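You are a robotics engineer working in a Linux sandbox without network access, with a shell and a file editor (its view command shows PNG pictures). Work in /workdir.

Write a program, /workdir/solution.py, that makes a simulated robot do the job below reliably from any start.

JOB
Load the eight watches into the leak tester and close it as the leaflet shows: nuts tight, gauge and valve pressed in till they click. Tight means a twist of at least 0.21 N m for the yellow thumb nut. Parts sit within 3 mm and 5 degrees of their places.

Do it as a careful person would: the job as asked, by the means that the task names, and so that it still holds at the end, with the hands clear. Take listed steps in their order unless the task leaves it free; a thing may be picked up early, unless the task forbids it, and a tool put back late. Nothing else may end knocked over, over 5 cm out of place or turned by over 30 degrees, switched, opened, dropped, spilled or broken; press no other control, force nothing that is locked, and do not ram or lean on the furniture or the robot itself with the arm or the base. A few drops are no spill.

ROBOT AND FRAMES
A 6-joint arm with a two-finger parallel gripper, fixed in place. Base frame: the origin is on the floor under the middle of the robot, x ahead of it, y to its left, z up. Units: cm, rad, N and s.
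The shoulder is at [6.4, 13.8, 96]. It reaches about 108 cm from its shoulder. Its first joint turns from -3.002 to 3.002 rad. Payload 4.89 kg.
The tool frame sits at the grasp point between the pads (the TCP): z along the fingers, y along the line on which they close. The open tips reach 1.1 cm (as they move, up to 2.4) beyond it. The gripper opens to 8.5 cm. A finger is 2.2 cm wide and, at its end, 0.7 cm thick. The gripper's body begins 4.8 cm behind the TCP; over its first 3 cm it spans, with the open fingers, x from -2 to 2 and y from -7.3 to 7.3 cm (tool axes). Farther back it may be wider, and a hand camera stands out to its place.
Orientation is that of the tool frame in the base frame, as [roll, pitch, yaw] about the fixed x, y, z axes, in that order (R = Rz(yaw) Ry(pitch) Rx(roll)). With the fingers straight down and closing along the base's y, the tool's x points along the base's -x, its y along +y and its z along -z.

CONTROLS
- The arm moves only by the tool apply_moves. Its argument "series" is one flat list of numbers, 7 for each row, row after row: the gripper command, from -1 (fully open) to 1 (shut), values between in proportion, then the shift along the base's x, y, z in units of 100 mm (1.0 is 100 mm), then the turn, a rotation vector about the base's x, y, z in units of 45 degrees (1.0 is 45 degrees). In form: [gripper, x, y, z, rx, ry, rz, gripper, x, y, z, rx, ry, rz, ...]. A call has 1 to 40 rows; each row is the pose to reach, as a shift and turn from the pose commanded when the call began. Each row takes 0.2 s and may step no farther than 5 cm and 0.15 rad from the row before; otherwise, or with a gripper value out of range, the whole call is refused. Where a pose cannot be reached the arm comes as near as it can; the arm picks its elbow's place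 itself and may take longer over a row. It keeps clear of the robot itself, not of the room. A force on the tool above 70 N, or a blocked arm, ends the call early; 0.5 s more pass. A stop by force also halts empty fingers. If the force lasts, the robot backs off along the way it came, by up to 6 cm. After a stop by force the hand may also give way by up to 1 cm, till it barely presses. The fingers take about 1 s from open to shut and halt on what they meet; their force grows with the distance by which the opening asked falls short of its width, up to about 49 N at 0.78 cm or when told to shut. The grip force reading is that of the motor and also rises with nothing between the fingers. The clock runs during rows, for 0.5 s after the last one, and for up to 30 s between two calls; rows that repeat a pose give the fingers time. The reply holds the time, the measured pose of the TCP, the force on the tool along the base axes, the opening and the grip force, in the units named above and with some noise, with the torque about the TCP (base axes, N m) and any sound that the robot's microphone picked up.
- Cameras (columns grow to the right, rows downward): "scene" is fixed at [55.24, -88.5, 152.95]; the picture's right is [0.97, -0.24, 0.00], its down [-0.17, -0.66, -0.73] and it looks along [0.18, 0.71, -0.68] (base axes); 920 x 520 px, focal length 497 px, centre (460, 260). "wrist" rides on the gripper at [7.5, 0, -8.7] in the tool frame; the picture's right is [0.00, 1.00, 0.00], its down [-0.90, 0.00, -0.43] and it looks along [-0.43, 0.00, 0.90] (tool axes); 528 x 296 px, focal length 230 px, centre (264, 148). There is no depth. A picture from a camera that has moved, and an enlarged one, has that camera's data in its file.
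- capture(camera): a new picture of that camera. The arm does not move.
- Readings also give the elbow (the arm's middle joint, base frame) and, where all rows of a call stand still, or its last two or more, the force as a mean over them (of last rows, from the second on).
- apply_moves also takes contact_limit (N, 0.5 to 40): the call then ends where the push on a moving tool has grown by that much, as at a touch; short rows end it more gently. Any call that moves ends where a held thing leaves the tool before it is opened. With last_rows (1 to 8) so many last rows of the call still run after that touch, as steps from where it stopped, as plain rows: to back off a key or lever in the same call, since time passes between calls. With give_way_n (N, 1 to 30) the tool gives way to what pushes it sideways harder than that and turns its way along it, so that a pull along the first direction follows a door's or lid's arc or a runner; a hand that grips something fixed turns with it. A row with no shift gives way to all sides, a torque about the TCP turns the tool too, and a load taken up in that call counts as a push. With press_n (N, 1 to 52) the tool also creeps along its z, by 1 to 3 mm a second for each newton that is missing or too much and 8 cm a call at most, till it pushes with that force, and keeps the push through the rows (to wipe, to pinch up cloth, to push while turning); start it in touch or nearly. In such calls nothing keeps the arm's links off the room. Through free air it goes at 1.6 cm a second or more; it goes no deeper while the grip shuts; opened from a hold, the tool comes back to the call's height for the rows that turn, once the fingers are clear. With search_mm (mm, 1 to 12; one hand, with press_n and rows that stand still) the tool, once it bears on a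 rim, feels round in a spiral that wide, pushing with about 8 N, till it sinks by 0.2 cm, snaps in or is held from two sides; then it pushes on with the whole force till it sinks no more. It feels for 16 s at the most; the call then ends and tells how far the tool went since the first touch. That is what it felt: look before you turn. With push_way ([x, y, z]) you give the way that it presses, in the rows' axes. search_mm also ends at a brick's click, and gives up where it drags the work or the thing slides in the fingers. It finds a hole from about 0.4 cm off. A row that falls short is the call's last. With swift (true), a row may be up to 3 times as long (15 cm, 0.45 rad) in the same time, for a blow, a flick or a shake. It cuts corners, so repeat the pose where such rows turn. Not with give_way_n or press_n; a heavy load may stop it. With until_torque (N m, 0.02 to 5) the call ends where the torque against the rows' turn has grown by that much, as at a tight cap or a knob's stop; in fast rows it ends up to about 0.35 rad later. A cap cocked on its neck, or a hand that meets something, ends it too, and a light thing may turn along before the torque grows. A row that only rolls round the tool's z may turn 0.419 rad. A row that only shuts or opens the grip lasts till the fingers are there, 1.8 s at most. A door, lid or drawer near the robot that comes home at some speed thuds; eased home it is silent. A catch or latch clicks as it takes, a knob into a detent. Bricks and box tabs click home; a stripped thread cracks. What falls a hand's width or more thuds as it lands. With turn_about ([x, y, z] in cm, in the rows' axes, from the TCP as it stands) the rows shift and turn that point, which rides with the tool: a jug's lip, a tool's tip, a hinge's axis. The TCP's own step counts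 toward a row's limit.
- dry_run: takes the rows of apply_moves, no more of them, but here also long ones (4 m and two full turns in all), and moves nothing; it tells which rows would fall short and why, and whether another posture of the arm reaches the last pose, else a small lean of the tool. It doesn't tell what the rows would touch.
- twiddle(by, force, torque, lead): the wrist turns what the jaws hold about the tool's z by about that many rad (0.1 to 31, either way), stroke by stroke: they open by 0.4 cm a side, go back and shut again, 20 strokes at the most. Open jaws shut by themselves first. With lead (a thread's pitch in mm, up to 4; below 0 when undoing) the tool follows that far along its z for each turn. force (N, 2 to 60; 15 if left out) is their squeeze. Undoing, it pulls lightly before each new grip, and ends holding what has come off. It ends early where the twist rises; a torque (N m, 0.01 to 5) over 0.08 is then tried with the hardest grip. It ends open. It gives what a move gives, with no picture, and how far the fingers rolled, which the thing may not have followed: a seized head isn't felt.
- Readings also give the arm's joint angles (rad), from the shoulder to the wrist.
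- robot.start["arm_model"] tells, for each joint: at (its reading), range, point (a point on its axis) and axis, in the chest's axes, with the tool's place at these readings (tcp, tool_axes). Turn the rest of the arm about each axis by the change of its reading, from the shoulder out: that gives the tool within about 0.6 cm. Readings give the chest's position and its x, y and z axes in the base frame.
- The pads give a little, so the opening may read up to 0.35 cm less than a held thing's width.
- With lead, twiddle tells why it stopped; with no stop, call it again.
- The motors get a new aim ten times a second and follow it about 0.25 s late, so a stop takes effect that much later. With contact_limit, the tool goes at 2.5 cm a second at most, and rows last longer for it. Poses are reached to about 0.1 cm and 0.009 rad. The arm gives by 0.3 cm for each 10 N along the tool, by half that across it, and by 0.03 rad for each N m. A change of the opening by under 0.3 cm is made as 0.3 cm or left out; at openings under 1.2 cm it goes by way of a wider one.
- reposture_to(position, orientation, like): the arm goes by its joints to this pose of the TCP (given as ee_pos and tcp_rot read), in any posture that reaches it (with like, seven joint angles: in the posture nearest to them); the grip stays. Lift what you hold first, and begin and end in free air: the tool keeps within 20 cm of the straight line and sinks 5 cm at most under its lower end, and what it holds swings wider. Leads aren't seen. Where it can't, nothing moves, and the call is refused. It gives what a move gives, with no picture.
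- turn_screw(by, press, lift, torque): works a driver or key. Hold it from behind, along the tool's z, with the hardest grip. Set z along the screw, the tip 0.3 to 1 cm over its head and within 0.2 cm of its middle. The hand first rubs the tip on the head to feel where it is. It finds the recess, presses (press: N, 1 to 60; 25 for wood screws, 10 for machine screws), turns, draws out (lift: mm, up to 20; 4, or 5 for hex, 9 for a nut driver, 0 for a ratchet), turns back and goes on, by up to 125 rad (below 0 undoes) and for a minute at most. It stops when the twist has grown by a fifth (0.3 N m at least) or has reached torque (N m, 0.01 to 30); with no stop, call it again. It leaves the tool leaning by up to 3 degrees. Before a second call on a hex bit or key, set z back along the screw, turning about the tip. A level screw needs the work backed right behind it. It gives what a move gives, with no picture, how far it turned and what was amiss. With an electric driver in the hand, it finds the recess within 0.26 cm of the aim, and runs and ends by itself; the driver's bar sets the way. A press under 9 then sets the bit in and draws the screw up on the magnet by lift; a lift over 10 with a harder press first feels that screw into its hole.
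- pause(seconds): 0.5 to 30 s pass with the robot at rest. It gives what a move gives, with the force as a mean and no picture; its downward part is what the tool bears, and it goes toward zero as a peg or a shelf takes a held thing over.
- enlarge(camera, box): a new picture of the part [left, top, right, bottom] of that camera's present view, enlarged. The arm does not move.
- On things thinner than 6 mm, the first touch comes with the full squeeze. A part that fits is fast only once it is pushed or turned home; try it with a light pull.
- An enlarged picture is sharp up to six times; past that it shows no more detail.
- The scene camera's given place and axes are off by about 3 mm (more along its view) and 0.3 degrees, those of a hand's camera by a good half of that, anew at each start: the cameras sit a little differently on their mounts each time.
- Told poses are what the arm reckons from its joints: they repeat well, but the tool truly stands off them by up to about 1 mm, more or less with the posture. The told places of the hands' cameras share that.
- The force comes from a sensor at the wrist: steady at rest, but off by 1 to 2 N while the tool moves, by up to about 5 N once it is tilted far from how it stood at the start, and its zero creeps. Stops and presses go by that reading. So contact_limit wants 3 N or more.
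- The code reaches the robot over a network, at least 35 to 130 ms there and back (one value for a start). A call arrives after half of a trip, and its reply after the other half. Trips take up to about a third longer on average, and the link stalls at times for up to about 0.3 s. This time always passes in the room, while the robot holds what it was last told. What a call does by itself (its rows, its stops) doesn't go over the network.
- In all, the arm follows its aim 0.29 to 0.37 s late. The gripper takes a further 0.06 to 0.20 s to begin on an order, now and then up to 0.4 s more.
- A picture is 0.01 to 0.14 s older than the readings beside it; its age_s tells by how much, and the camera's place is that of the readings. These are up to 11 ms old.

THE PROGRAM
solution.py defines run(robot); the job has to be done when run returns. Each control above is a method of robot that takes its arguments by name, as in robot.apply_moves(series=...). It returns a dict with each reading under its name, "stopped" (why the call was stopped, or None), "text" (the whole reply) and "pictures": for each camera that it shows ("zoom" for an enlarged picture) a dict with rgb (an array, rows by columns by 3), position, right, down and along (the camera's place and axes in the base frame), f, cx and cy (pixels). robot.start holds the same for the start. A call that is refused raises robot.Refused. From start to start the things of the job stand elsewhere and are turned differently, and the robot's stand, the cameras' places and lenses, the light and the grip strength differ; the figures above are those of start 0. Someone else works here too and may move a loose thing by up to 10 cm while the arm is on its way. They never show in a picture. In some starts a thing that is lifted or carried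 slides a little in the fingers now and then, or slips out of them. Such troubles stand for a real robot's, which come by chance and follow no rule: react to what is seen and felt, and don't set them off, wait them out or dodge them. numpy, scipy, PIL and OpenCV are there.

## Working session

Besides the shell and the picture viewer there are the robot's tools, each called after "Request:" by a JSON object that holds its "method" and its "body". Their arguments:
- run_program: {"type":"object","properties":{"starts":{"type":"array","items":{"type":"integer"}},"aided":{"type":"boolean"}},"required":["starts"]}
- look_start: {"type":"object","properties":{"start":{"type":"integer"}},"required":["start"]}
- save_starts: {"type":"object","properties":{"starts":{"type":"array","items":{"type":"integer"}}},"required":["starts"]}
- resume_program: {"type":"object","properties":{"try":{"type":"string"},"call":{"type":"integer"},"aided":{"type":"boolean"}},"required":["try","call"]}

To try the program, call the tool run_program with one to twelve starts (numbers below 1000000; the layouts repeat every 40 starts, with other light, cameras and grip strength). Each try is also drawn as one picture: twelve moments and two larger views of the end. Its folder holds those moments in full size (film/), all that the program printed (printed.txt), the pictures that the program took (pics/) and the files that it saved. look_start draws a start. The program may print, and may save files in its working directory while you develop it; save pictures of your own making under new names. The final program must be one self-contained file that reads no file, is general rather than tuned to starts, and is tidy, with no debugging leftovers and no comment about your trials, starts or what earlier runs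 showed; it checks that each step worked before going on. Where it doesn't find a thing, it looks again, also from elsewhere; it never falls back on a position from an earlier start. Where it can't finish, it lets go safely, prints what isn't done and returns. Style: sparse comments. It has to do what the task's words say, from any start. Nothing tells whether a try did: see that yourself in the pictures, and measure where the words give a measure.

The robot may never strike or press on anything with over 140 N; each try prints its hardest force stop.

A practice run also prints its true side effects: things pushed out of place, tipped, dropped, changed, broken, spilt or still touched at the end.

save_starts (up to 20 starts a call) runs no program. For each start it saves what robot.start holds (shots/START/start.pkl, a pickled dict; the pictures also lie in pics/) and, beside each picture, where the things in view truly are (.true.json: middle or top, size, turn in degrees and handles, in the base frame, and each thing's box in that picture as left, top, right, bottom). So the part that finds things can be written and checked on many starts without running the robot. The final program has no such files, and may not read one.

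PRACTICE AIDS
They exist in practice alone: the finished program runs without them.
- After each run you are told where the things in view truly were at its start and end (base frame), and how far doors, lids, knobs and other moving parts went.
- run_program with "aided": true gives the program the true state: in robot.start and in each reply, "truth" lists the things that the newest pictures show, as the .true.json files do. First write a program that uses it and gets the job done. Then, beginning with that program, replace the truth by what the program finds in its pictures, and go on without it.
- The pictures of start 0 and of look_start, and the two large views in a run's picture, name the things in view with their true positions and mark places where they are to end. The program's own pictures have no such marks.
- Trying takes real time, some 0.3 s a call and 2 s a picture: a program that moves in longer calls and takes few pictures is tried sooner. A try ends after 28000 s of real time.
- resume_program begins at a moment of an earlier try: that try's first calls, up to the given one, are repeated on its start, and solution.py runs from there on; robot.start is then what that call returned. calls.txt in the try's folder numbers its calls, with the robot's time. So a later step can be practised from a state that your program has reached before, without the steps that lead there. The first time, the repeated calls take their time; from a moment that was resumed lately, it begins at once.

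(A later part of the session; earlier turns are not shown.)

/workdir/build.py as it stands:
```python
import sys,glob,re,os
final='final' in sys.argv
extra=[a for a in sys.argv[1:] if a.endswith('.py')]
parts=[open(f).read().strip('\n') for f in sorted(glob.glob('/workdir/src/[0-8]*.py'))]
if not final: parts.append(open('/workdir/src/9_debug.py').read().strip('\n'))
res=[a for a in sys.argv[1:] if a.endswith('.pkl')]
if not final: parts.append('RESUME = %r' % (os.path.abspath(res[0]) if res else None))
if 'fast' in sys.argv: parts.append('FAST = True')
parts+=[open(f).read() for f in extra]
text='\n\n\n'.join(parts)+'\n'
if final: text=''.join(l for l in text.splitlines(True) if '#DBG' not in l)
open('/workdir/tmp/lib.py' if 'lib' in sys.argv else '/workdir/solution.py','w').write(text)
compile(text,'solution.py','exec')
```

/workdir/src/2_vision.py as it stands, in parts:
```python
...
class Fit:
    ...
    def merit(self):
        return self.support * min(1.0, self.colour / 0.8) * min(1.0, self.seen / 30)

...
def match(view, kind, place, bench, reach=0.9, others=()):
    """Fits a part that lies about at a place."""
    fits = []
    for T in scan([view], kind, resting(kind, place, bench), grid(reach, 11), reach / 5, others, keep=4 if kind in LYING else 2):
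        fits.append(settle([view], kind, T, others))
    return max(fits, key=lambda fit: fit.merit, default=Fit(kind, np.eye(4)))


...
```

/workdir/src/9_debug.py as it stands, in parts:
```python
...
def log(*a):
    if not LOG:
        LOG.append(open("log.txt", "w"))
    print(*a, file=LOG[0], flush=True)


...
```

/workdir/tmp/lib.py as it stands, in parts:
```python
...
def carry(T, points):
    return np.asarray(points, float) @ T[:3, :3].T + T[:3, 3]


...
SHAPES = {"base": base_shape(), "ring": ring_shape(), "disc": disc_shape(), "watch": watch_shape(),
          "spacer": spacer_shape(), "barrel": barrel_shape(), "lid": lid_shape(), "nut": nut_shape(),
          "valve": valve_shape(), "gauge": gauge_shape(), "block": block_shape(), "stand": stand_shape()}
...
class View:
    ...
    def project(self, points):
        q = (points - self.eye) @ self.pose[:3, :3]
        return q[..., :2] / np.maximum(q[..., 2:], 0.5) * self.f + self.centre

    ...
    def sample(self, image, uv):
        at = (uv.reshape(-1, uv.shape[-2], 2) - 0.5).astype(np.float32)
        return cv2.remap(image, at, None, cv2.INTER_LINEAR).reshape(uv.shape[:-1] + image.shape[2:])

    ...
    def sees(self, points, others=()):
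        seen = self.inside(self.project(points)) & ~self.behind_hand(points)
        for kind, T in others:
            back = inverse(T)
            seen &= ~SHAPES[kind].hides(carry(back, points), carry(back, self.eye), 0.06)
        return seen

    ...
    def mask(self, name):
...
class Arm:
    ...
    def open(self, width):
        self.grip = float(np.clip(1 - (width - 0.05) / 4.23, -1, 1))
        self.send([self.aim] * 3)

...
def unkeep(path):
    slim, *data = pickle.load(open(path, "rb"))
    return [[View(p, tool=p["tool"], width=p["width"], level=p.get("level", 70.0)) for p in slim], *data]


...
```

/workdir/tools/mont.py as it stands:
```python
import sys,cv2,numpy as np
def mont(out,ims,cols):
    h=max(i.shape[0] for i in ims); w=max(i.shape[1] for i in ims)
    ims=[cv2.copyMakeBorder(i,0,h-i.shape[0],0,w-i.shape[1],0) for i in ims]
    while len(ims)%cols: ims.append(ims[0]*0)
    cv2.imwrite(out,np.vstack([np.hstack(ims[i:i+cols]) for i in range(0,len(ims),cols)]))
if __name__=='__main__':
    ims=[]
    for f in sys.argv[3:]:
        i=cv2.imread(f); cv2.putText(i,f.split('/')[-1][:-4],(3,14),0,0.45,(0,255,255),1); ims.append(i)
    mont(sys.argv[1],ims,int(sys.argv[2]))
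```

```bash
cd /workdir && cat src/8_job.py
```

```text
LID_SEAT, THREAD_START, NUT_SEAT = 8.6, 10.66, 9.9
PITCH, TIGHT = 1.25, 0.32
# The height at which a part has arrived when it touches, if not nearly none.
ARRIVED = {"ring": 1.25, "valve": 0.8, "gauge": 0.6, "lid": 0.17, "watch": 0.32}


class Seat:
    """A kind of part, the poses in which it may end, and the height at which it meets its guide."""

    def __init__(self, kind, goals, entry):
        self.kind, self.goals, self.entry = kind, goals, entry

    def vacant(self, bench):
        taken = [T[:3, 3] for kind, T in bench.fitted if kind == self.kind]
        return [goal for goal in self.goals if all(np.linalg.norm(goal[:3, 3] - p) > 1.5 for p in taken)]

    def goal_of(self, T):
        """The goal in which a part with a pose sits, or None."""
        shape, nut = SHAPES[self.kind], self.kind == "nut"
        for goal in self.goals:
            off = inverse(goal) @ T
            square = shape.period is None or nut or abs(wrap(yaw_of(off), shape.period)) < 0.1
            level = tilt_of(off) < min(0.25 / shape.radius + 0.01, 0.1)
            if square and level and np.linalg.norm(off[:2, 3]) < 0.3 and (-1.1 if nut else -0.4) < off[2, 3] < 0.3:
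                return goal
        return None


class Job:
    def __init__(self, robot):
        self.robot, self.hand = robot, Hand(robot)
        self.arm, self.scout = self.hand.arm, Scout(self.hand)
        self.bench, self.planner, self.pockets, self.done = None, None, None, []

    def begin(self):
        if self.bench: return  #DBG
        self.scout.find_tester()
        self.bench, self.planner = self.scout.bench, Planner(self.arm, self.scout.bench)
        self.scout.survey()

    def choose(self, kind, goals):
        """The next pick toward a goal: straight in, by way of a free spot, or to make room."""
        bench, planner = self.bench, self.planner
        while True:
            parts = bench.fallen or bench.all_of(kind)
            straight = filter(None, (planner.direct(part, goals) for part in parts if part.kind == kind))
            straight = sorted(straight, key=lambda plan: plan.cost - 2 * plan.part.rank)
            aside = (planner.indirect(part, goals if part.kind == kind else None) for part in parts)
            making_room = (planner.indirect(other, None) for part in parts for other in bench.neighbours(part))
            hides_watches = bench.fallen and self.pockets and kind in LARGE
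            plan = next(filter(None, chain(aside if hides_watches else [], straight, aside, making_room)), None)
            if plan:
                return plan
            if any(part.barred for part in parts):
                for part in parts:
                    part.barred = []
            elif not self.scout.finds_more(kind):
                raise Trouble("no %s could be found or reached" % kind)

    def reach_for(self, plan):
        """Brings the open fingers just over a part and measures it; False if things are not as planned."""
        hand, arm, bench, part, grip = self.hand, self.arm, self.bench, plan.part, plan.grip
        planned = part.pose
        hand.travel(arm.within(hand.raised(grip.before(part, 3.5))))
        arm.open(grip.width + 2 * plan.gap)
        view = hand.look()
        keep("wide", [view], part.kind, part.pose)  #DBG
        bench.add_mat(view)
        bench.update(view)
        if part in bench.loose and (part.rank < 1.0 or part.kind in LYING) and not part.inspected:
            if not bench.examine(part, [hand.look(part.middle, SHAPES[part.kind].radius + 2.5)], True):
                return self.doubt(part)
        if part not in bench.loose or displacement(part.kind, planned, part.pose) > 1.0:
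            log("not as planned", part, part in bench.loose)  #DBG
            return False
        points, pick = bench.obstacles(part.middle, bench.things(part)), part.pose @ grip.tool
        if room(pick, grip.width, plan.gap, points, bench.z - 0.1) < 0.1 or hand.go(grip.before(part, 3.5), contact_limit=6.0):
            log("BARRED on the way")  #DBG
            part.barred.append(grip)
            return False
        if not bench.examine(part, hand.views_of(part.kind, part.pose)):
            return self.doubt(part)
        return displacement(part.kind, planned, part.pose) < 1.5

    def doubt(self, part):
        """Looks afresh for a part that is not as the map had it."""
        log("DOUBT", part)  #DBG
        self.hand.withdraw()
        self.scout.look_at(part.middle, 36, bearing(part.middle - self.arm.hip))
        if self.bench.lacking(part.kind) > 0 and not overlapping(part.kind, part.middle, self.bench.sure):
            self.scout.inspect(part.kind, [part.middle], hints=[part.pose])
        return False

    def take(self, plan):
        """Picks a part up; returns False if that did not work."""
        hand, arm, bench, part, grip = self.hand, self.arm, self.bench, plan.part, plan.grip
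        if not self.reach_for(plan):
            return False
        pick = part.pose @ grip.tool
        hand.go(grip.before(part, 3.0), rest=0)
        blocked = hand.go(pick, pace=0.5, contact_limit=5.0)
        if blocked and arm.pose[2, 3] < pick[2, 3] + 0.25:
            blocked = hand.go(above(arm.aim, 0.12))
        if blocked or not hand.close_on(part, grip, plan.final):
            log("BARRED", blocked, arm.pose[2, 3] - pick[2, 3], arm.width)  #DBG
            arm.open(grip.width + 2 * plan.gap)
            hand.go(grip.before(part, 3.0))
            part.barred.append(grip)
            return False
        if part.kind == "ring" and not bench.fixed and part.pose[2, 3] > bench.z + 0.6 and not bench.on_tester(part.middle, 6.0):
            bench.fixed.append(("stand", frame([*part.pose[:2, 3], bench.z])))
        return True

    def lay_down(self, goal=None):
        """Sets the load on a free spot of the mat; returns its pose there."""
        hand, bench, kind = self.hand, self.bench, self.hand.held.kind
        for _ in range(5):
            if goal is None:
                poses = (self.planner.free_poses(Fit(*hand.load[0]), hand.held.grip, tilt) for tilt in RESTS.get(kind, (0.0,)))
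                goal = next(chain.from_iterable(poses), None)
            if goal is None:
                break
            hand.travel(self.arm.within(hand.raised(hand.holding_at(goal))))
            bench.update(hand.look(), hand.load)
            hand.has_slid()
            part = Fit(kind, goal, rank=1.2)
            if self.planner.clear_for(part, hand.held.grip):
                hand.travel(hand.holding_at(goal, 2.5))
                if hand.lower(goal, 2.0, 4.0) < 0.7:
                    hand.let_go(0.5)
                    hand.withdraw()
                    bench.last_seen[kind] = part.middle
                    if tilt_of(goal) < 0.1:
                        bench.loose.append(part)
                    return goal
                bench.fixed.append(("block", frame([*goal[:2, 3], bench.z])))
            goal = None
        raise Trouble("there was no room to set the %s down" % kind)

    def fill(self, seat):
        """Fits parts till a seat is full, starting afresh whenever something goes amiss."""
        hand, bench, lost, tries = self.hand, self.bench, None, Counter()
        while seat.vacant(bench):
            tries[len(bench.fitted)] += 1
            if tries[len(bench.fitted)] > 16:
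                raise Trouble("the %s could not be fitted" % seat.kind)
            try:
                if hand.held:
                    self.lay_down()
                if lost:
                    self.scout.search(lost)
                    lost = None
                if self.scout.upset and not bench.fallen:
                    self.restore_watches()
                if self.accept_fallen(seat) or not seat.vacant(bench):
                    continue
                plan = self.choose(seat.kind, seat.vacant(bench))
                log("\nplan", plan.part, "final" if plan.final else "RELAY", "tool", show(plan.part.pose @ plan.grip.tool), "cost %.2f" % plan.cost, plan.gap, "goal", show(plan.goal))  #DBG
                if not self.take(plan):
                    continue
                if not plan.final:
                    lost = plan.part.kind if tilt_of(self.lay_down(plan.goal)) > 0.1 else None
                    continue
                goal = self.insert(seat)
                if goal is not None and not self.confirm(seat, goal):
                    lost = seat.kind
            except Slipped:
                lost, T = hand.load[0]
                log("SLIPPED", lost, show(T), self.arm.state["time"], self.arm.width, self.arm.state["grasp_force"], extra(self.arm.state))  #DBG
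                hand.held, bench.last_seen[lost] = None, SHAPES[lost].middle(T)
            except Setback as setback:
                log("SETBACK", setback)  #DBG

    def restore_watches(self):
        """Looks at each uncovered watch after a fall, and puts back any that was knocked out of its pocket."""
        bench, missing = self.bench, False
        for thing in [thing for thing in bench.fitted if thing[0] == "watch"] if self.pockets else []:
            if self.pockets.goal_of(thing[1]) is not None:
                self.hand.face(thing[1][:3, 3], 20, yaw_of(bench.base) - 1.5)
                bench.fitted = [other for other in bench.fitted if other is not thing]
                missing |= not self.confirm(self.pockets, thing[1])
        if missing:
            self.scout.search("watch")
        self.scout.upset = False
        if self.pockets and self.pockets.vacant(bench):
            self.fill(self.pockets)
        else:
            self.scout.record()

    def accept_fallen(self, seat):
        """Leaves a part that needs no more than to lie in its seat where it has fallen into it."""
        for part in self.bench.all_of(seat.kind) if seat.kind in LARGE + ("spacer",) else []:
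            goal = seat.goal_of(part.pose)
            if goal is not None:
                self.bench.loose.remove(part)
                self.confirm(seat, goal)
                return True
        return False

    def insert(self, seat):
        """Brings the load into its seat and lets go; returns its pose there, or None if it did not go in."""
        hand, kind = self.hand, seat.kind
        for attempt in range(5):
            goal = self.planner.best_goal(kind, hand.held.grip, seat.vacant(self.bench), self.bench.things())[1]
            if goal is None:
                return None
            aimed = self.planner.leaned(goal, hand.held.grip)
            hover = max(seat.entry + 0.8, 2.2)
            hand.travel(hand.holding_at(aimed, hover))
            if hand.has_slid():
                continue
            arrived = ARRIVED.get(kind, 0.25)
            left = hand.lower(aimed, seat.entry + 0.4)
            if arrived < left < seat.entry + 0.3 and (attempt or kind == "lid"):
                hand.press(10.0, search_mm=3.0)
                left = hand.height_over(aimed)
                log("FELT", left, show(inverse(aimed) @ hand.load[0][1]))  #DBG
            if left <= arrived and self.fasten(kind, aimed):
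                if hand.held:
                    hand.let_go()
                hand.withdraw()
                return goal
            log("STUCK", kind, left)  #DBG
            hand.go(hand.holding_at(aimed, hover), pace=1.0)
        self.lay_down()
        self.scout.check_seat(goal[:3, 3])
        return None

    def fasten(self, kind, goal):
        """What a part needs once it touches its seat."""
        hand = self.hand
        if kind == "barrel":
            for _ in range(5):
                if apart(hand.load[0][1], goal) > 0.045:
                    hand.lower(goal, 0.4)
        if kind == "nut":
            hand.held = None
            self.turn_nut(33.0, 0.07, 3)
        if kind in ("valve", "gauge"):
            return any("snap" in hand.press(force, 15) for force in (30.0, 52.0, 52.0))
        return True

    def turn_nut(self, angle, torque, stops=1):
        """Screws the nut between the fingers down; tells whether that ended at the torque."""
        if FAST: self.arm.open(3.9); return True  #DBG
        reached = False
        while angle > 0.5 and stops:
            state = self.robot.twiddle(by=min(angle, 17.0), force=15.0, torque=torque, lead=PITCH)
            log("twiddle", state["ee_pos"], state["fingers rolled"], state["stopped"], extra(state))  #DBG
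            self.arm.state = state
            self.arm.aim = self.arm.pose
            reached = "twist" in (state["stopped"] or "")
            angle -= max(abs(state["fingers rolled"]), 2.0)
            stops -= bool(state["stopped"])
        self.arm.open(3.9)
        return reached

    def bed_ring(self, ring, goal):
        """Presses the ring down on the side where it hangs on the boss."""
        hand, points = self.hand, self.bench.obstacles(goal[:3, 3], self.bench.things())
        for aside, turn in product((0.0, 0.25, -0.25, 0.5, -0.5), (PI / 2, -PI / 2)):
            a = bearing(-ring[:3, 2]) + aside
            T = pinch(goal[:3, 3] + heading(a) * 8.1 + UP * 0.3, a + turn, 0.0, 0.0)
            if self.arm.reaches(T, 1.0) and room(T, 0.0, 0.0, points, self.bench.z) > 0.12:
                self.arm.open(0.0)
                hand.travel(shifted(T, UP * 2.5))
                hand.go(T, pace=0.4, contact_limit=10.0, rest=0)
                hand.withdraw()
                self.arm.open(4.0)
                return

    def confirm(self, seat, goal):
        """Checks in pictures that a part sits in its place, else maps it as loose; False if it is not to be seen."""
        hand, bench, kind = self.hand, self.bench, seat.kind
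        seated = shifted(goal, UP * (NUT_SEAT + 0.1 - THREAD_START)) if kind == "nut" else goal
        if FAST: seated = goal  #DBG
        views = hand.views_of(kind, seated)
        fit = placed(views, kind, seated, bench.tester)
        log("placed", fit, show(inverse(seated) @ fit.pose))  #DBG
        keep("placed", views, kind, seated)  #DBG
        if kind == "ring" and seat.goal_of(fit.pose) is None and apart(fit.pose, goal) < 0.4:
            self.bed_ring(fit.pose, goal)
        if fit.merit < 0.5 or seat.goal_of(fit.pose) is None:
            bench.last_seen[kind] = SHAPES[kind].middle(seated)
            fit = self.scout.measure(kind, [bench.last_seen[kind]], hints=[seated, fit.pose])
            if fit is None:
                return False
            if seat.goal_of(fit.pose) is None:
                bench.enter(fit)
                return True
        if kind == "disc":
            seated = goal @ frame(yaw=wrap(yaw_of(fit.pose) - yaw_of(goal), PI / 2))
            seated = settle(views, kind, seated, bench.tester, 0.1).pose
        bench.fitted.append((kind, shifted(seated, UP * (fit.pose[2, 3] - seated[2, 3])) if kind == "nut" else seated))
        if kind in ("disc", "lid"):
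            self.pockets = None
        if not self.scout.upset:
            self.scout.record()
        return True

    def around(self, z, count, spot=(0, 0)):
        """The poses at a spot of the tester, turned in equal steps."""
        return [self.bench.base @ frame((spot[0], spot[1], z), yaw=k * 2 * PI / count) for k in range(count)]

    def fit_part(self, kind, z, top, count=24, spot=(0, 0)):
        self.fill(Seat(kind, self.around(z, count, spot), top - z))

    def load_watches(self):
        disc = [T for kind, T in self.bench.fitted if kind == "disc"][-1]
        goals = [disc @ frame(heading(a) * POCKET + UP * DISC_PLATE, yaw=a) for a in np.arange(4) * PI / 2]
        self.pockets = Seat("watch", goals, 0.5)
        self.fill(self.pockets)

    def fit_nuts(self):
        """Runs all nuts down before any is tightened, so that the lid stays level."""
        for stud in STUDS:
            self.fit_part("nut", THREAD_START, STUD_TOP, 14, stud)
        for _ in range(2):
            for k in sorted(range(-3, 0), key=lambda k: -self.bench.fitted[k][1][2, 3]):
                self.tighten(k)
        self.scout.record()

    def tighten(self, index):
        """Turns a fitted nut till the twist is reached, and sees that it then bears on the lid."""
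        hand, bench, grip = self.hand, self.bench, grips("nut", np.eye(4), True)[0]
        for _ in range(3):
            nut = bench.fitted[index][1]
            goals = [nut @ frame(yaw=a) for a in np.arange(14) * PI / 7]
            goal = self.planner.best_goal("nut", grip, goals, [("base", bench.base)])[1]
            if goal is None:
                break
            pick = self.planner.leaned(goal, grip) @ grip.tool
            self.arm.open(4.2)
            hand.travel(shifted(pick, UP * 2.8))
            if FAST: return  #DBG
            hand.go(pick, pace=0.5, contact_limit=5.0)
            tight = self.turn_nut(34.0, TIGHT)
            hand.withdraw()
            seated = shifted(nut, UP * (bench.z + NUT_SEAT - nut[2, 3]))
            fit = placed(hand.views_of("nut", seated), "nut", seated, bench.tester[:-3])
            log("tightened", tight, fit, show(inverse(seated) @ fit.pose))  #DBG
            bench.fitted[index] = "nut", shifted(nut, UP * (fit.pose[2, 3] - nut[2, 3]))
            if tight and fit.merit > 0.5 and fit.pose[2, 3] < seated[2, 3] + 0.3:
                return
        raise Trouble("a nut did not get tight")

    def steps(self):
        return [("ring", lambda: self.fit_part("ring", PLATE_TOP, BOSS_TOP + 0.2)),
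                ("lower disc", lambda: self.fit_part("disc", BOSS_TOP, POST_TOP, 4)),
                ("lower watches", self.load_watches),
                ("lower spacer", lambda: self.fit_part("spacer", 4.4, POST_TOP)),
                ("upper disc", lambda: self.fit_part("disc", 5.6, POST_TOP, 4)),
                ("upper watches", self.load_watches),
                ("upper spacer", lambda: self.fit_part("spacer", 7.2, POST_TOP)),
                ("barrel", lambda: self.fit_part("barrel", 2.1, STUD_TOP)),
                ("lid", lambda: self.fit_part("lid", LID_SEAT, STUD_TOP - 0.4, 3)),
                ("nuts", self.fit_nuts),
                ("valve", lambda: self.fit_part("valve", PORT[2] - 1.0, PORT[2], 24, PORT)),
                ("gauge", lambda: self.fit_part("gauge", LID_SEAT + 2.5, LID_SEAT + 3.5))]

    def finish(self):
        """Sets down whatever is still held and takes the hand clear."""
        if self.bench:
            if self.hand.held:
                with suppress(Trouble):
                    self.lay_down()
            if self.hand.held:
                self.hand.let_go()
            self.hand.withdraw()


def run(robot):
    robot = Counted(robot)  #DBG
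    job = Job(robot)
    job = resumed(robot) or job  #DBG
    try:
        job.begin()
        for name, step in job.steps()[len(job.done):]:
            checkpoint(job, name)  #DBG
            step()
            job.done.append(name)
    except (Trouble, robot.Refused) as trouble:
        print("Stopped: %s. Not done: %s." % (trouble, ", ".join(name for name, _ in job.steps() if name not in job.done)))
    with suppress(Trouble, robot.Refused):
        job.finish()
```

```bash
cd /workdir && cat tools/lg.sh; cat tools/kv.py; sed -n 1,80p runs/025_start54/log.txt | grep -v "  move" | cut -c1-220; python3 tools/kv.py tmp/a.png 3 -e runs/025_start54/k013_wide_disc.pkl runs/025_start54/k014_close_disc.pkl runs/025_start54/k015_scout_base.pkl
```

```text
#!/bin/bash
# tools/lg.sh run [pattern]: the notable lines of a log
grep -v "^  move" $1/log.txt | grep -E "${2:-^plan|^SL|TESTDROP|TESTRIGHT|STUCK|FELT|SETB|SEARCH|not as|INSPECT|changes|DOUBT|BARRED|UNSEATED|^placed|=====|tightened}" | sed -E 's/ c1.00//; s/ tool \[[^]]*t([0-9.]+)\]/ hand\1/; s/ goal \[[^]]*t([0-9.]+)\]/ to\1/' | cut -c1-170
# python3 tools/kv.py out cols [-e] files : montage of kept views (with -e: model edges drawn)
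import sys; sys.path[:0]=['/workdir/tmp','/workdir/tools']
from lib import *
from mont import mont
ims=[]
for f in [a for a in sys.argv[3:] if a[0]!='-']:
    views,kind,T,*_=unkeep(f)
    for v in views[:1] if '-1' in sys.argv else views:
        im=np.ascontiguousarray(np.clip(v.rgb,0,255).astype(np.uint8)[...,::-1])
        if '-e' in sys.argv:
            for u in v.edges(kind,T)[1]: cv2.circle(im,(int(u[0]),int(u[1])),1,(255,0,255),-1)
        cv2.putText(im,f.split('/')[-1][:-4],(3,14),0,0.45,(0,255,255),1); ims.append(im)
mont(sys.argv[1],ims,int(sys.argv[2]))
base base[71.07 -3.49 73.99 y0.0 t0.1] s0.91 c1.00 n295
leaflet [25.5 27.   0. ] [ 24.5 -15.    0. ]
calibration [-0.0884  0.057  -0.2757  0.0016  0.0011  0.0007 -0.0611 -0.0029  0.0402
  0.0006] [base[71.01 -3.49 74.03 y0.1 t0.0] s0.97 c1.00 n238, base[71.01 -3.49 74.03 y0.1 t0.0] s0.86 c1.00 n275, base[71.01 -3.49 74.03 y0.1 t0.0] s0.91 c1.00 n233, base[71.01 -3.49 74.03 y0.1 t0.0] s0.87 c1.00 n231, b
map [71.01 -3.49 74.03 y0.1 t0.0] 83.879395 
   barrel[78.23 16.51 74.04 y-0.0 t0.1] s0.89 c1.00 n267 r1.19 
   block[52.30 -8.91 74.04 y-2.6 t0.0] s0.99 c1.00 n84 r1.24 
   disc[60.47 37.61 74.04 y84.4 t0.1] s1.00 c1.00 n200 r1.30 
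   disc[52.66 19.75 74.04 y1.9 t0.0] s0.96 c1.00 n200 r1.23 
   lid[82.41 -26.94 74.03 y51.1 t0.1] s0.98 c1.00 n168 r1.22 
   nut[65.02 -59.16 74.03 y10.9 t0.0] s0.99 c1.00 n103 r1.29 
   nut[72.55 -43.41 74.03 y-2.2 t0.0] s0.98 c1.00 n104 r1.28 
   nut[64.34 -53.89 74.03 y36.3 t0.0] s0.96 c1.00 n102 r1.26 
   ring[78.91 41.00 75.40 y-0.0 t0.5] s0.85 c1.00 n194 r1.14 
   spacer[58.97 -17.59 74.03 y-0.0 t0.0] s1.00 c1.00 n88 r1.29 
   spacer[51.73 4.50 74.03 y-0.0 t0.0] s0.98 c1.00 n86 r1.27 
   valve[67.22 -45.23 74.64 y152.4 t82.2] s0.82 c1.00 n120 r1.12 
   watch[61.94 -30.74 74.03 y73.5 t0.1] s0.96 c1.00 n100 r1.26 
   watch[65.31 -23.53 74.03 y139.0 t0.0] s0.95 c1.00 n100 r1.25 
   watch[66.52 -39.12 74.03 y93.1 t0.0] s0.94 c1.00 n100 r1.24 
   watch[71.91 -60.46 74.03 y14.5 t0.1] s0.92 c1.00 n100 r1.22 
   watch[50.47 -27.78 74.02 y107.1 t0.0] s0.91 c0.90 n100 r1.21 
   watch[56.90 -47.17 74.03 y177.9 t0.0] s0.85 c1.00 n100 r1.15 
   watch[53.53 -37.04 74.03 y84.1 t0.0] s0.82 c1.00 n100 r1.11 
   watch[51.32 -47.67 74.03 y168.7 t0.0] s0.64 c0.95 n100 r0.94

===== ring call 31 time 57.6 cpu 9

plan ring[78.91 41.00 75.40 y-0.0 t0.5] s0.85 c1.00 n194 final tool [75.26 47.29 77.92 y-150.0 t179.5] cost 0.41 0.8 goal [71.01 -3.49 75.63 y-44.9 t0.0]
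close ring[78.93 40.99 75.39 y-0.0 t0.1] s0.92 c1.00 n153 was [78.92 40.97 75.43 y-0.0 t0.1]
closed 0.89 39.7
gripped ring[78.75 40.96 75.37 y0.1 t0.2] s0.89 c0.95 n109 free [-0.00 0.00 0.00 y-0.0 t0.0] in tool [0.15 0.05 0.08 y-0.4 t0.2]
in hand ring[70.99 -3.53 77.77 y-44.9 t0.4] s0.75 c0.88 n110 same 0.74 of 0.89 change [0.01 -0.02 -0.04 y0.0 t0.3] 
lowered [-0.02 -0.01 1.04 y0.1 t0.2] [0.0, 0.1, 0.1]
placed ring[71.09 -3.43 75.60 y-44.9 t0.5] s0.94 c1.00 n105 [0.01 0.10 -0.04 y0.0 t0.5]

===== lower disc call 50 time 95.4 cpu 10

plan disc[60.47 37.61 74.04 y84.4 t0.1] s1.00 c1.00 n200 final tool [60.47 37.61 77.29 y174.4 t179.9] cost 0.43 0.8 goal [71.01 -3.49 76.83 y90.1 t0.0]
close disc[60.51 37.59 74.07 y84.4 t0.0] s0.96 c0.50 n254 was [60.51 37.57 74.05 y84.5 t0.1]
forget disc[60.51 37.57 74.05 y84.5 t0.1] s1.00 c1.00 n200
DOUBT disc[60.51 37.57 74.05 y84.5 t0.1] s1.00 c1.00 n200

plan disc[60.47 37.61 74.04 y84.4 t0.1] s0.99 c1.00 n200 final tool [60.47 37.61 77.29 y174.4 t179.9] cost 0.43 0.8 goal [71.01 -3.49 76.83 y90.1 t0.0]
```

View /workdir/tmp/a.png

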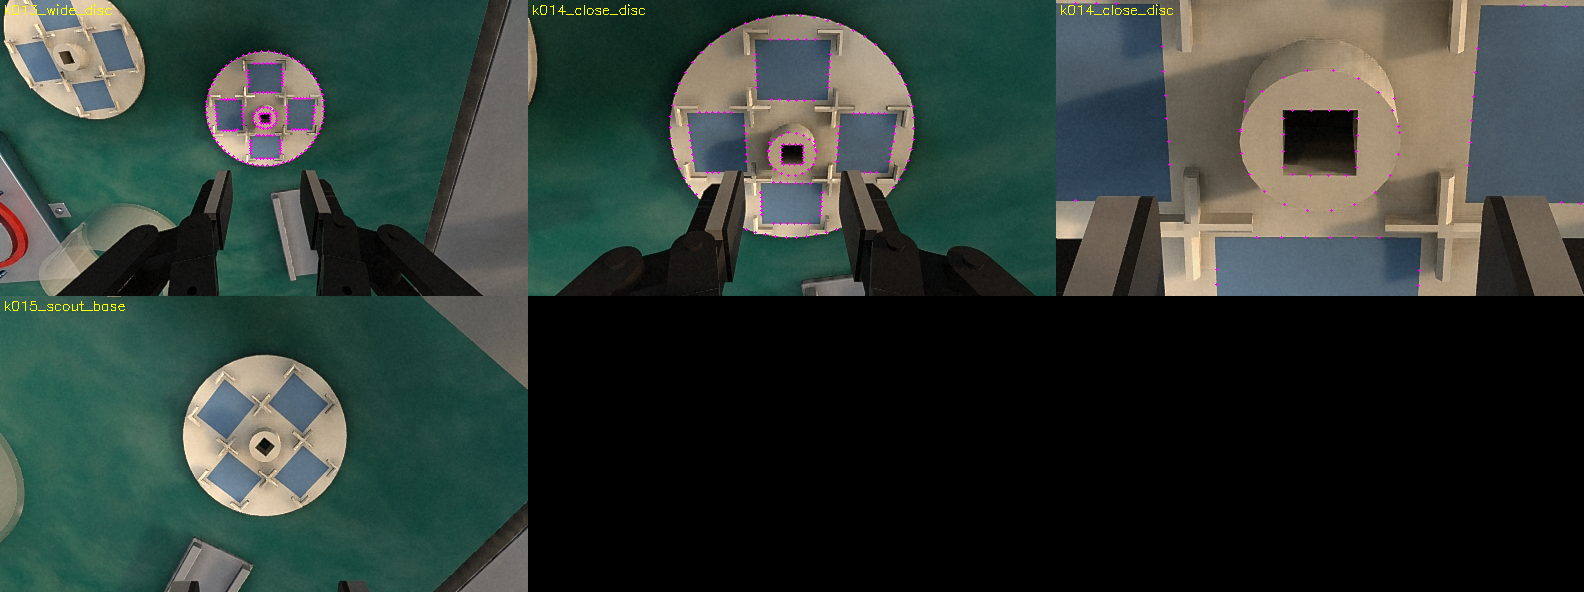

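```bash
cd /workdir && python3 build.py lib >/dev/null; cat > tmp/t8.py <<'EOF'
import sys,glob,collections; sys.path[:0]=['/workdir/tmp','/workdir/tools']
from lib import *
for f in sorted(glob.glob('runs/02[0-5]_start*/k*_close_disc.pkl')):
    if 'start54' in f and int(f.split('/k')[1][:3])>20: continue
    views,kind,T,*_=unkeep(f)
    v=views[0]
    hsv=cv2.cvtColor(cv2.GaussianBlur(v.rgb,(0,0),0.8),cv2.COLOR_RGB2HSV)
    P=carry(T,SHAPES['disc'].paint[0][1]); P=P[v.sees(P)]
    s=v.sample(hsv,v.project(P))
    v.mask('mat')
    print(f[5:30], round(float(v.level)), np.round(s[:,1],2), np.round(s[:,2]), np.round(s[:,0]))
EOF
python3 tmp/t8.py
```

```text
020_start41/k016_close_di 90 [0.15 0.18] [222. 244.] [43. 40.]
020_start41/k047_close_di 94 [0.2  0.19] [242. 242.] [39. 38.]
020_start48/k014_close_di 112 [0.13 0.13] [255. 220.] [42. 45.]
020_start48/k044_close_di 102 [0.13 0.12] [213. 227.] [44. 45.]
020_start57/k014_close_di 90 [0.08 0.09] [197. 215.] [54. 50.]
020_start57/k048_close_di 80 [0.05 0.07] [169. 184.] [81. 60.]
020_start59/k014_close_di 91 [0.15 0.12] [203. 155.] [41. 35.]
020_start59/k044_close_di 92 [0.14 0.13] [226. 185.] [38. 39.]
021_start42/k019_close_di 104 [0.09 0.11] [182. 229.] [50. 46.]
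021_start42/k024_close_di 105 [0.08 0.11] [194. 246.] [56. 47.]
021_start42/k083_close_di 100 [0.11 0.13] [206. 230.] [45. 43.]
021_start42/k088_close_di 100 [0.11 0.13] [215. 230.] [45. 45.]
021_start44/k014_close_di 90 [0.05 0.03] [198. 171.] [ 65. 114.]
021_start44/k066_close_di 85 [0.05 0.11] [166. 195.] [69. 41.]
021_start47/k015_close_di 111 [0.14 0.15] [240. 239.] [31. 30.]
021_start47/k021_close_di 109 [0.15 0.13] [232. 169.] [30. 32.]
021_start47/k059_close_di 120 [0.09 0.06] [253. 254.] [54. 60.]
021_start47/k064_close_di 116 [0.11 0.09] [254. 254.] [44. 58.]
021_start50/k019_close_di 80 [0.12 0.11] [171. 153.] [50. 49.]
021_start50/k025_close_di 69 [0.1  0.08] [165. 147.] [54. 61.]
021_start50/k083_close_di 73 [0.11 0.11] [189. 179.] [49. 47.]
021_start50/k089_close_di 56 [0.08 0.07] [144. 179.] [77. 75.]
025_start43/k015_close_di 77 [0.09 0.1 ] [170. 163.] [51. 53.]
025_start43/k046_close_di 90 [0.12 0.12] [190. 212.] [46. 44.]
025_start45/k015_close_di 86 [0.07 0.08] [206. 214.] [64. 54.]
025_start45/k051_close_di 94 [0.05 0.05] [204. 193.] [94. 82.]
025_start46/k014_close_di 76 [0.14 0.15] [192. 184.] [36. 34.]
025_start46/k055_close_di 74 [0.11 0.1 ] [166. 181.] [36. 39.]
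025_start49/k014_close_di 89 [0.1  0.11] [203. 213.] [42. 41.]
025_start49/k046_close_di 87 [0.1 0.1] [199. 177.] [44. 43.]
025_start51/k014_close_di 103 [0.1  0.11] [238. 235.] [48. 46.]
025_start51/k048_close_di 109 [0.11 0.1 ] [243. 255.] [47. 52.]
025_start52/k014_close_di 77 [0.1  0.11] [191. 189.] [40. 38.]
025_start52/k044_close_di 75 [0.13 0.15] [203. 184.] [39. 38.]
025_start53/k014_close_di 104 [0.1  0.12] [238. 251.] [40. 37.]
025_start53/k047_close_di 112 [0.14 0.09] [220. 255.] [39. 57.]
025_start54/k014_close_di 70 [0.21 0.27] [180. 158.] [35. 34.]
025_start54/k017_close_di 74 [0.22 0.27] [190. 169.] [36. 35.]
025_start54/k020_close_di 67 [0.21 0.27] [174. 154.] [35. 34.]
```

```bash
cd /workdir && cat > tmp/t9.py <<'EOF'
import re,glob,collections,sys
import numpy as np
D=collections.defaultdict(list)
for f in sorted(glob.glob(sys.argv[1] if len(sys.argv)>1 else 'runs/02[05]_start*/log.txt')):
    for l in open(f):
        m=re.match(r'(close|gripped|placed|in hand|tightened True|tightened False) (\w+)\[.*?\] s([\d.]+) c([\d.]+) n(\d+)',l)
        if m: D[m[1],m[2]].append((float(m[3]),float(m[4]),int(m[5]),f[5:16]))
for k in sorted(D):
    a=np.array([x[:3] for x in D[k]]); merit=a[:,0]*np.minimum(1,a[:,1]/.8)
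    i=np.argsort(merit)[:3]
    print(k,len(a),'smin %.2f s10 %.2f cmin %.2f c10 %.2f'%(a[:,0].min(),np.percentile(a[:,0],10),a[:,1].min(),np.percentile(a[:,1],10)),[(round(merit[j],2),D[k][j][3][4:]) for j in i])
EOF
python3 tmp/t9.py; for r in runs/025_start{43,45,46,49,51,52,53}; do echo $r; tools/lg.sh $r "^SL|STUCK|FELT|SETB|SEARCH|not as|INSPECT|DOUBT|BARRED|RELAY|SLID|forget" | cut -c1-140; done
```

```text
('close', 'barrel') 12 smin 0.80 s10 0.85 cmin 1.00 c10 1.00 [(np.float64(0.8), 'start45'), (np.float64(0.85), 'start41'), (np.float64(0.85), 'start53')]
('close', 'disc') 38 smin 0.93 s10 0.96 cmin 0.50 c10 0.50 [(np.float64(0.59), 'start54'), (np.float64(0.6), 'start54'), (np.float64(0.6), 'start54')]
('close', 'gauge') 27 smin 0.34 s10 0.71 cmin 0.99 c10 1.00 [(np.float64(0.34), 'start59'), (np.float64(0.63), 'start57'), (np.float64(0.71), 'start46')]
('close', 'lid') 12 smin 0.07 s10 0.84 cmin 0.60 c10 1.00 [(np.float64(0.05), 'start53'), (np.float64(0.84), 'start59'), (np.float64(0.85), 'start43')]
('close', 'nut') 41 smin 0.85 s10 0.91 cmin 1.00 c10 1.00 [(np.float64(0.85), 'start57'), (np.float64(0.89), 'start57'), (np.float64(0.9), 'start57')]
('close', 'ring') 12 smin 0.89 s10 0.89 cmin 1.00 c10 1.00 [(np.float64(0.89), 'start57'), (np.float64(0.89), 'start45'), (np.float64(0.89), 'start53')]
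('close', 'spacer') 26 smin 0.97 s10 0.98 cmin 1.00 c10 1.00 [(np.float64(0.97), 'start45'), (np.float64(0.98), 'start41'), (np.float64(0.98), 'start43')]
('close', 'valve') 24 smin 0.79 s10 0.82 cmin 1.00 c10 1.00 [(np.float64(0.79), 'start41'), (np.float64(0.82), 'start57'), (np.float64(0.82), 'start43')]
('close', 'watch') 146 smin 0.14 s10 0.89 cmin 0.63 c10 0.89 [(np.float64(0.11), 'start45'), (np.float64(0.14), 'start51'), (np.float64(0.8), 'start46')]
('gripped', 'barrel') 12 smin 0.83 s10 0.85 cmin 1.00 c10 1.00 [(np.float64(0.83), 'start59'), (np.float64(0.84), 'start43'), (np.float64(0.9), 'start46')]
('gripped', 'disc') 22 smin 0.88 s10 0.90 cmin 1.00 c10 1.00 [(np.float64(0.88), 'start45'), (np.float64(0.9), 'start45'), (np.float64(0.9), 'start49')]
('gripped', 'gauge') 14 smin 0.68 s10 0.77 cmin 1.00 c10 1.00 [(np.float64(0.68), 'start48'), (np.float64(0.77), 'start57'), (np.float64(0.78), 'start59')]
('gripped', 'lid') 11 smin 0.83 s10 0.84 cmin 1.00 c10 1.00 [(np.float64(0.83), 'start48'), (np.float64(0.84), 'start59'), (np.float64(0.84), 'start52')]
('gripped', 'nut') 40 smin 0.92 s10 0.95 cmin 1.00 c10 1.00 [(np.float64(0.92), 'start49'), (np.float64(0.92), 'start45'), (np.float64(0.94), 'start57')]
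('gripped', 'ring') 12 smin 0.84 s10 0.86 cmin 0.94 c10 0.94 [(np.float64(0.84), 'start45'), (np.float64(0.86), 'start46'), (np.float64(0.86), 'start53')]
('gripped', 'spacer') 23 smin 0.97 s10 0.97 cmin 1.00 c10 1.00 [(np.float64(0.97), 'start57'), (np.float64(0.97), 'start46'), (np.float64(0.97), 'start46')]
('gripped', 'valve') 14 smin 0.80 s10 0.82 cmin 0.80 c10 0.85 [(np.float64(0.8), 'start41'), (np.float64(0.81), 'start57'), (np.float64(0.84), 'start45')]
('gripped', 'watch') 107 smin 0.80 s10 0.93 cmin 0.33 c10 1.00 [(np.float64(0.36), 'start57'), (np.float64(0.36), 'start43'), (np.float64(0.38), 'start49')]
('in hand', 'barrel') 11 smin 0.66 s10 0.67 cmin 1.00 c10 1.00 [(np.float64(0.66), 'start53'), (np.float64(0.67), 'start45'), (np.float64(0.67), 'start51')]
('in hand', 'disc') 23 smin 0.83 s10 0.85 cmin 1.00 c10 1.00 [(np.float64(0.83), 'start57'), (np.float64(0.83), 'start45'), (np.float64(0.85), 'start46')]
('in hand', 'gauge') 16 smin 0.77 s10 0.79 cmin 1.00 c10 1.00 [(np.float64(0.77), 'start59'), (np.float64(0.78), 'start57'), (np.float64(0.79), 'start59')]
('in hand', 'lid') 16 smin 0.81 s10 0.82 cmin 1.00 c10 1.00 [(np.float64(0.81), 'start49'), (np.float64(0.82), 'start43'), (np.float64(0.82), 'start59')]
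('in hand', 'nut') 41 smin 0.88 s10 0.91 cmin 1.00 c10 1.00 [(np.float64(0.88), 'start46'), (np.float64(0.9), 'start48'), (np.float64(0.9), 'start46')]
('in hand', 'ring') 14 smin 0.63 s10 0.65 cmin 0.78 c10 0.82 [(np.float64(0.62), 'start41'), (np.float64(0.63), 'start53'), (np.float64(0.67), 'start46')]
('in hand', 'spacer') 23 smin 0.87 s10 0.89 cmin 0.98 c10 1.00 [(np.float64(0.87), 'start46'), (np.float64(0.89), 'start57'), (np.float64(0.89), 'start45')]
('in hand', 'valve') 13 smin 0.78 s10 0.86 cmin 0.40 c10 0.42 [(np.float64(0.45), 'start43'), (np.float64(0.46), 'start49'), (np.float64(0.54), 'start46')]
('in hand', 'watch') 111 smin 0.77 s10 0.87 cmin 0.00 c10 1.00 [(np.float64(0.0), 'start46'), (np.float64(0.0), 'start46'), (np.float64(0.0), 'start46')]
('placed', 'barrel') 11 smin 0.59 s10 0.60 cmin 1.00 c10 1.00 [(np.float64(0.59), 'start46'), (np.float64(0.6), 'start53'), (np.float64(0.63), 'start41')]
('placed', 'disc') 22 smin 0.91 s10 0.92 cmin 1.00 c10 1.00 [(np.float64(0.91), 'start53'), (np.float64(0.92), 'start41'), (np.float64(0.92), 'start45')]
('placed', 'gauge') 11 smin 0.85 s10 0.86 cmin 1.00 c10 1.00 [(np.float64(0.85), 'start59'), (np.float64(0.86), 'start52'), (np.float64(0.91), 'start57')]
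('placed', 'lid') 11 smin 0.81 s10 0.82 cmin 0.97 c10 1.00 [(np.float64(0.81), 'start51'), (np.float64(0.82), 'start57'), (np.float64(0.82), 'start49')]
('placed', 'nut') 33 smin 0.89 s10 0.91 cmin 1.00 c10 1.00 [(np.float64(0.89), 'start53'), (np.float64(0.9), 'start57'), (np.float64(0.9), 'start53')]
('placed', 'ring') 12 smin 0.83 s10 0.83 cmin 0.98 c10 0.99 [(np.float64(0.83), 'start57'), (np.float64(0.83), 'start45'), (np.float64(0.85), 'start53')]
('placed', 'spacer') 22 smin 0.92 s10 0.95 cmin 0.86 c10 0.93 [(np.float64(0.92), 'start53'), (np.float64(0.93), 'start51'), (np.float64(0.95), 'start59')]
('placed', 'valve') 11 smin 0.89 s10 0.89 cmin 1.00 c10 1.00 [(np.float64(0.89), 'start46'), (np.float64(0.89), 'start49'), (np.float64(0.91), 'start57')]
('placed', 'watch') 92 smin 0.83 s10 0.88 cmin 0.78 c10 0.83 [(np.float64(0.83), 'start46'), (np.float64(0.84), 'start59'), (np.float64(0.86), 'start53')]
('tightened False', 'nut') 1 smin 0.93 s10 0.93 cmin 1.00 c10 1.00 [(np.float64(0.93), 'start57')]
('tightened True', 'nut') 66 smin 0.84 s10 0.90 cmin 1.00 c10 1.00 [(np.float64(0.84), 'start57'), (np.float64(0.86), 'start57'), (np.float64(0.86), 'start46')]
runs/025_start43
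in hand ring[70.96 -18.59 77.67 y-30.0 t0.8] s0.84 c0.85 n110 same 0.71 of 0.88 change [0.00 -0.07 -0.12 y0.4 t0.6] SLID
in hand disc[71.02 -18.55 82.91 y4.8 t0.1] s0.92 n189 same 0.26 of 0.95 change [0.01 -0.00 -0.15 y4.6 t0.1] SLID
plan watch[76.88 -69.94 73.96 y-1.8 t0.0] s0.83 n100 RELAY hand145.6 cost 1.52 0.8 to0.0
SLIPPED watch [66.47 -47.85 79.00 y-35.3 t0.3] 509.8 3.64 0.2 
SEARCH watch 1
SLIPPED barrel [79.26 -5.69 82.44 y-12.8 t0.1] 599.2 0.0 32.5 
SEARCH barrel 1
INSPECT [79.3 -5.7 77.7] 2 barrel[80.41 -2.49 74.40 y0.3 t6.0] s0.25 n758 TRUTH []
INSPECT [79.2 -7.6 79.4] 3 barrel[74.59 -14.25 84.70 y0.0 t44.6] s0.24 n534 TRUTH []
INSPECT [75.4 -2.1 77.8] 3 barrel[67.38 -0.33 86.43 y16.3 t80.3] s0.13 n300 TRUTH []
INSPECT [84.8 -9.9 77.8] 4 barrel[73.54 -7.40 87.71 y-0.1 t48.5] s0.23 n363 TRUTH []
INSPECT [82.5  5.  77.7] 2 barrel[78.62 -0.94 78.20 y-1.6 t20.2] s0.15 n660 TRUTH []
INSPECT [79.3 -5.7 77.7] 2 barrel[80.45 -2.47 74.39 y0.3 t5.8] s0.25 n758 TRUTH []
INSPECT [75.  -3.4 77.8] 3 barrel[68.33 -0.99 86.38 y12.2 t85.5] s0.15 n328 TRUTH []
INSPECT [83.7 -1.9 77.6] 2 barrel[80.83 -3.44 74.89 y-0.3 t7.1] s0.91 n794 TRUTH []
runs/025_start45
forget block[82.96 31.20 73.95 y-83.5 t0.0] s0.68 n47
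in hand ring[81.00 -13.48 77.60 y-45.0 t1.1] s0.71 c0.83 n104 same 0.54 of 0.84 change [0.02 -0.04 -0.15 y-0.0 t1.3] SLID
forget watch[70.07 -42.10 73.93 y112.0 t0.0] s0.67 n84
DOUBT watch[70.07 -42.10 73.93 y112.0 t0.0] s0.67 n84
INSPECT [ 70.1 -42.1  74.5] 1 watch[69.27 -41.07 76.14 y84.6 t149.6] s0.00 c0.00 n0 TRUTH []
forget watch[62.33 -43.85 73.95 y69.0 t0.0] s0.54 c0.96 n100
plan watch[62.40 -43.72 73.95 y65.5 t0.0] s0.88 c0.92 n64 RELAY hand180.0 cost 3.18 0.8 to0.0
plan nut[76.18 -60.83 73.97 y44.8 t0.1] s0.93 n102 RELAY hand171.3 cost 0.55 0.8 to0.0
plan nut[81.74 -54.60 73.97 y28.6 t0.1] s0.92 n105 RELAY hand171.4 cost 0.55 0.8 to0.0
plan nut[89.02 -53.55 73.96 y0.2 t0.0] s0.92 n102 RELAY hand154.2 cost 1.24 0.8 to0.0
forget gauge[60.94 -40.23 73.96 y-0.0 t0.0] s0.60 n103
not as planned gauge[60.94 -40.23 73.96 y-0.0 t0.0] s0.60 n103 False
not as planned gauge[60.88 -40.52 74.18 y109.3 t46.5] s0.54 n123 False
runs/025_start46
in hand watch[79.05 -18.78 80.39 y16.0 t79.6] s0.81 c0.00 n37 same 0.73 of 0.92 change [-0.80 -0.20 1.06 y15.5 t79.5] SLID
not as planned watch[55.62 -43.79 73.96 y70.0 t0.0] s0.59 c0.94 n100 False
in hand spacer[75.95 -18.52 83.21 y29.8 t0.6] s0.87 n62 same 0.11 of 0.98 change [0.01 -0.02 0.14 y0.0 t0.3] SLID
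in hand watch[75.97 -14.70 81.89 y90.0 t1.8] s0.89 n93 same 0.11 of 0.95 change [-0.01 -0.01 -0.32 y-0.1 t1.9] SLID
plan watch[74.38 -63.08 73.96 y74.4 t0.0] s0.64 n100 RELAY hand171.4 cost 0.58 0.8 to0.0
in hand watch[76.00 -22.47 81.58 y-90.1 t1.8] s0.83 n92 same 0.14 of 0.99 change [0.03 0.01 -0.54 y0.1 t2.1] SLID
SLIPPED spacer [63.07 -9.08 82.18 y1.4 t0.3] 565.1 2.08 0.1 
SEARCH spacer 1
in hand lid[75.93 -18.52 85.59 y127.6 t0.5] s0.89 n227 same 0.17 of 0.91 change [0.01 0.04 -0.05 y7.8 t0.5] SLID
plan valve[65.34 -59.62 74.54 y4.7 t82.9] s0.68 n119 RELAY hand180.0 cost 0.29 0.8 to82.8
SEARCH valve 1
INSPECT [ 67.6 -53.9  76.2] 1 valve[66.36 -54.94 74.61 y-37.4 t82.7] s0.71 c0.98 n354 TRUTH []
SLIPPED valve [66.38 -54.77 79.84 y-36.4 t82.3] 1492.1 0.0 31.6 
SEARCH valve 1
INSPECT [ 67.9 -53.4  76.2] 1 valve[66.77 -54.63 74.57 y-43.0 t82.4] s0.75 n349 TRUTH []
runs/025_start49
forget block[82.98 22.12 73.87 y-72.9 t0.0] s0.67 n48
plan watch[87.31 -57.95 73.86 y2.8 t0.0] s0.92 n100 RELAY hand145.6 cost 1.51 0.8 to0.0
forget lid[86.40 -38.56 73.87 y16.2 t0.1] s0.97 n178
plan watch[79.68 -56.03 73.84 y75.2 t0.1] s0.87 n100 RELAY hand171.4 cost 0.59 0.8 to0.0
plan watch[64.77 -72.93 73.86 y58.5 t0.0] s0.64 n100 RELAY hand171.4 cost 0.77 0.8 to0.0
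forget block[81.89 19.16 73.87 y109.6 t0.1] s0.77 n75
plan nut[85.13 -66.97 73.87 y-3.4 t0.0] s0.98 n82 RELAY hand145.6 cost 1.48 0.8 to0.0
runs/025_start51
forget watch[54.49 -40.18 74.10 y117.8 t0.0] s0.82 c0.83 n100
DOUBT watch[54.49 -40.18 74.10 y117.8 t0.0] s0.82 c0.83 n100
plan watch[75.66 -65.99 74.09 y53.5 t0.1] s0.81 n100 RELAY hand162.9 cost 1.10 0.8 to0.0
plan watch[56.87 -78.78 74.10 y69.4 t0.0] s0.79 c0.89 n100 RELAY hand171.4 cost 0.78 0.8 to0.0
in hand watch[56.00 -64.03 87.25 y69.1 t2.5] s0.94 n87 same 0.43 of 0.95 change [0.01 -0.04 -0.17 y-0.0 t2.5] SLID
plan watch[59.16 -47.42 74.09 y80.6 t0.0] s0.74 n100 RELAY hand180.0 cost 2.99 0.8 to0.0
forget gauge[57.17 -49.71 74.10 y-0.1 t0.0] s0.79 n123
plan nut[69.31 -67.04 74.12 y4.1 t0.1] s0.95 n105 RELAY hand171.4 cost 0.55 0.8 to0.0
runs/025_start52
plan watch[60.80 -27.75 74.03 y70.3 t0.0] s0.90 c0.99 n100 RELAY hand180.0 cost 0.78 0.8 to0.0
forget gauge[64.38 -28.87 74.03 y-0.0 t0.0] s0.72 n111
in hand lid[81.01 -3.43 85.73 y128.0 t0.1] s0.83 n180 same 0.29 of 0.84 change [0.04 0.04 -0.04 y8.0 t0.4] SLID
SEARCH valve 1
INSPECT [80.2 35.6 76.2] 1 valve[81.38 36.65 73.45 y59.5 t7.0] s0.20 c0.00 n284 TRUTH []
INSPECT [80.1 39.3 76.3] 1 valve[80.85 39.26 74.28 y10.3 t65.2] s0.17 c0.00 n275 TRUTH []
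INSPECT [95.9 35.  76.3] 1 valve[96.38 35.78 75.10 y-0.2 t48.1] s0.11 c0.00 n303 TRUTH []
INSPECT [ 57.2 -38.3  76.2] 1 valve[57.99 -40.47 74.70 y28.6 t82.8] s0.85 n349 TRUTH []
runs/025_start53
plan watch[78.47 -68.30 74.01 y159.6 t0.0] s0.64 n100 RELAY hand154.2 cost 1.26 0.8 to0.0
forget lid[87.37 -46.21 74.02 y31.9 t0.1] s0.92 n147
DOUBT lid[87.37 -46.21 74.02 y31.9 t0.1] s0.92 n147
in hand lid[76.00 -18.49 85.69 y-7.9 t0.7] s0.94 n99 same 0.39 of 0.99 change [-0.04 0.05 -0.03 y-7.8 t0.7] SLID
BARRED on the way
plan gauge[82.79 -29.79 74.39 y-61.8 t47.6] s0.71 n139 RELAY hand180.0 cost 0.61 0.8 to47.8
SEARCH gauge 1
INSPECT [ 81.8 -29.6  77.7] 5 gauge[80.94 -29.40 76.01 y8.1 t51.1] s0.19 c0.80 n334 TRUTH []
INSPECT [ 84.9 -29.9  77.8] 1 gauge[83.52 -28.24 75.12 y0.0 t55.6] s0.13 c0.80 n328 TRUTH []
```

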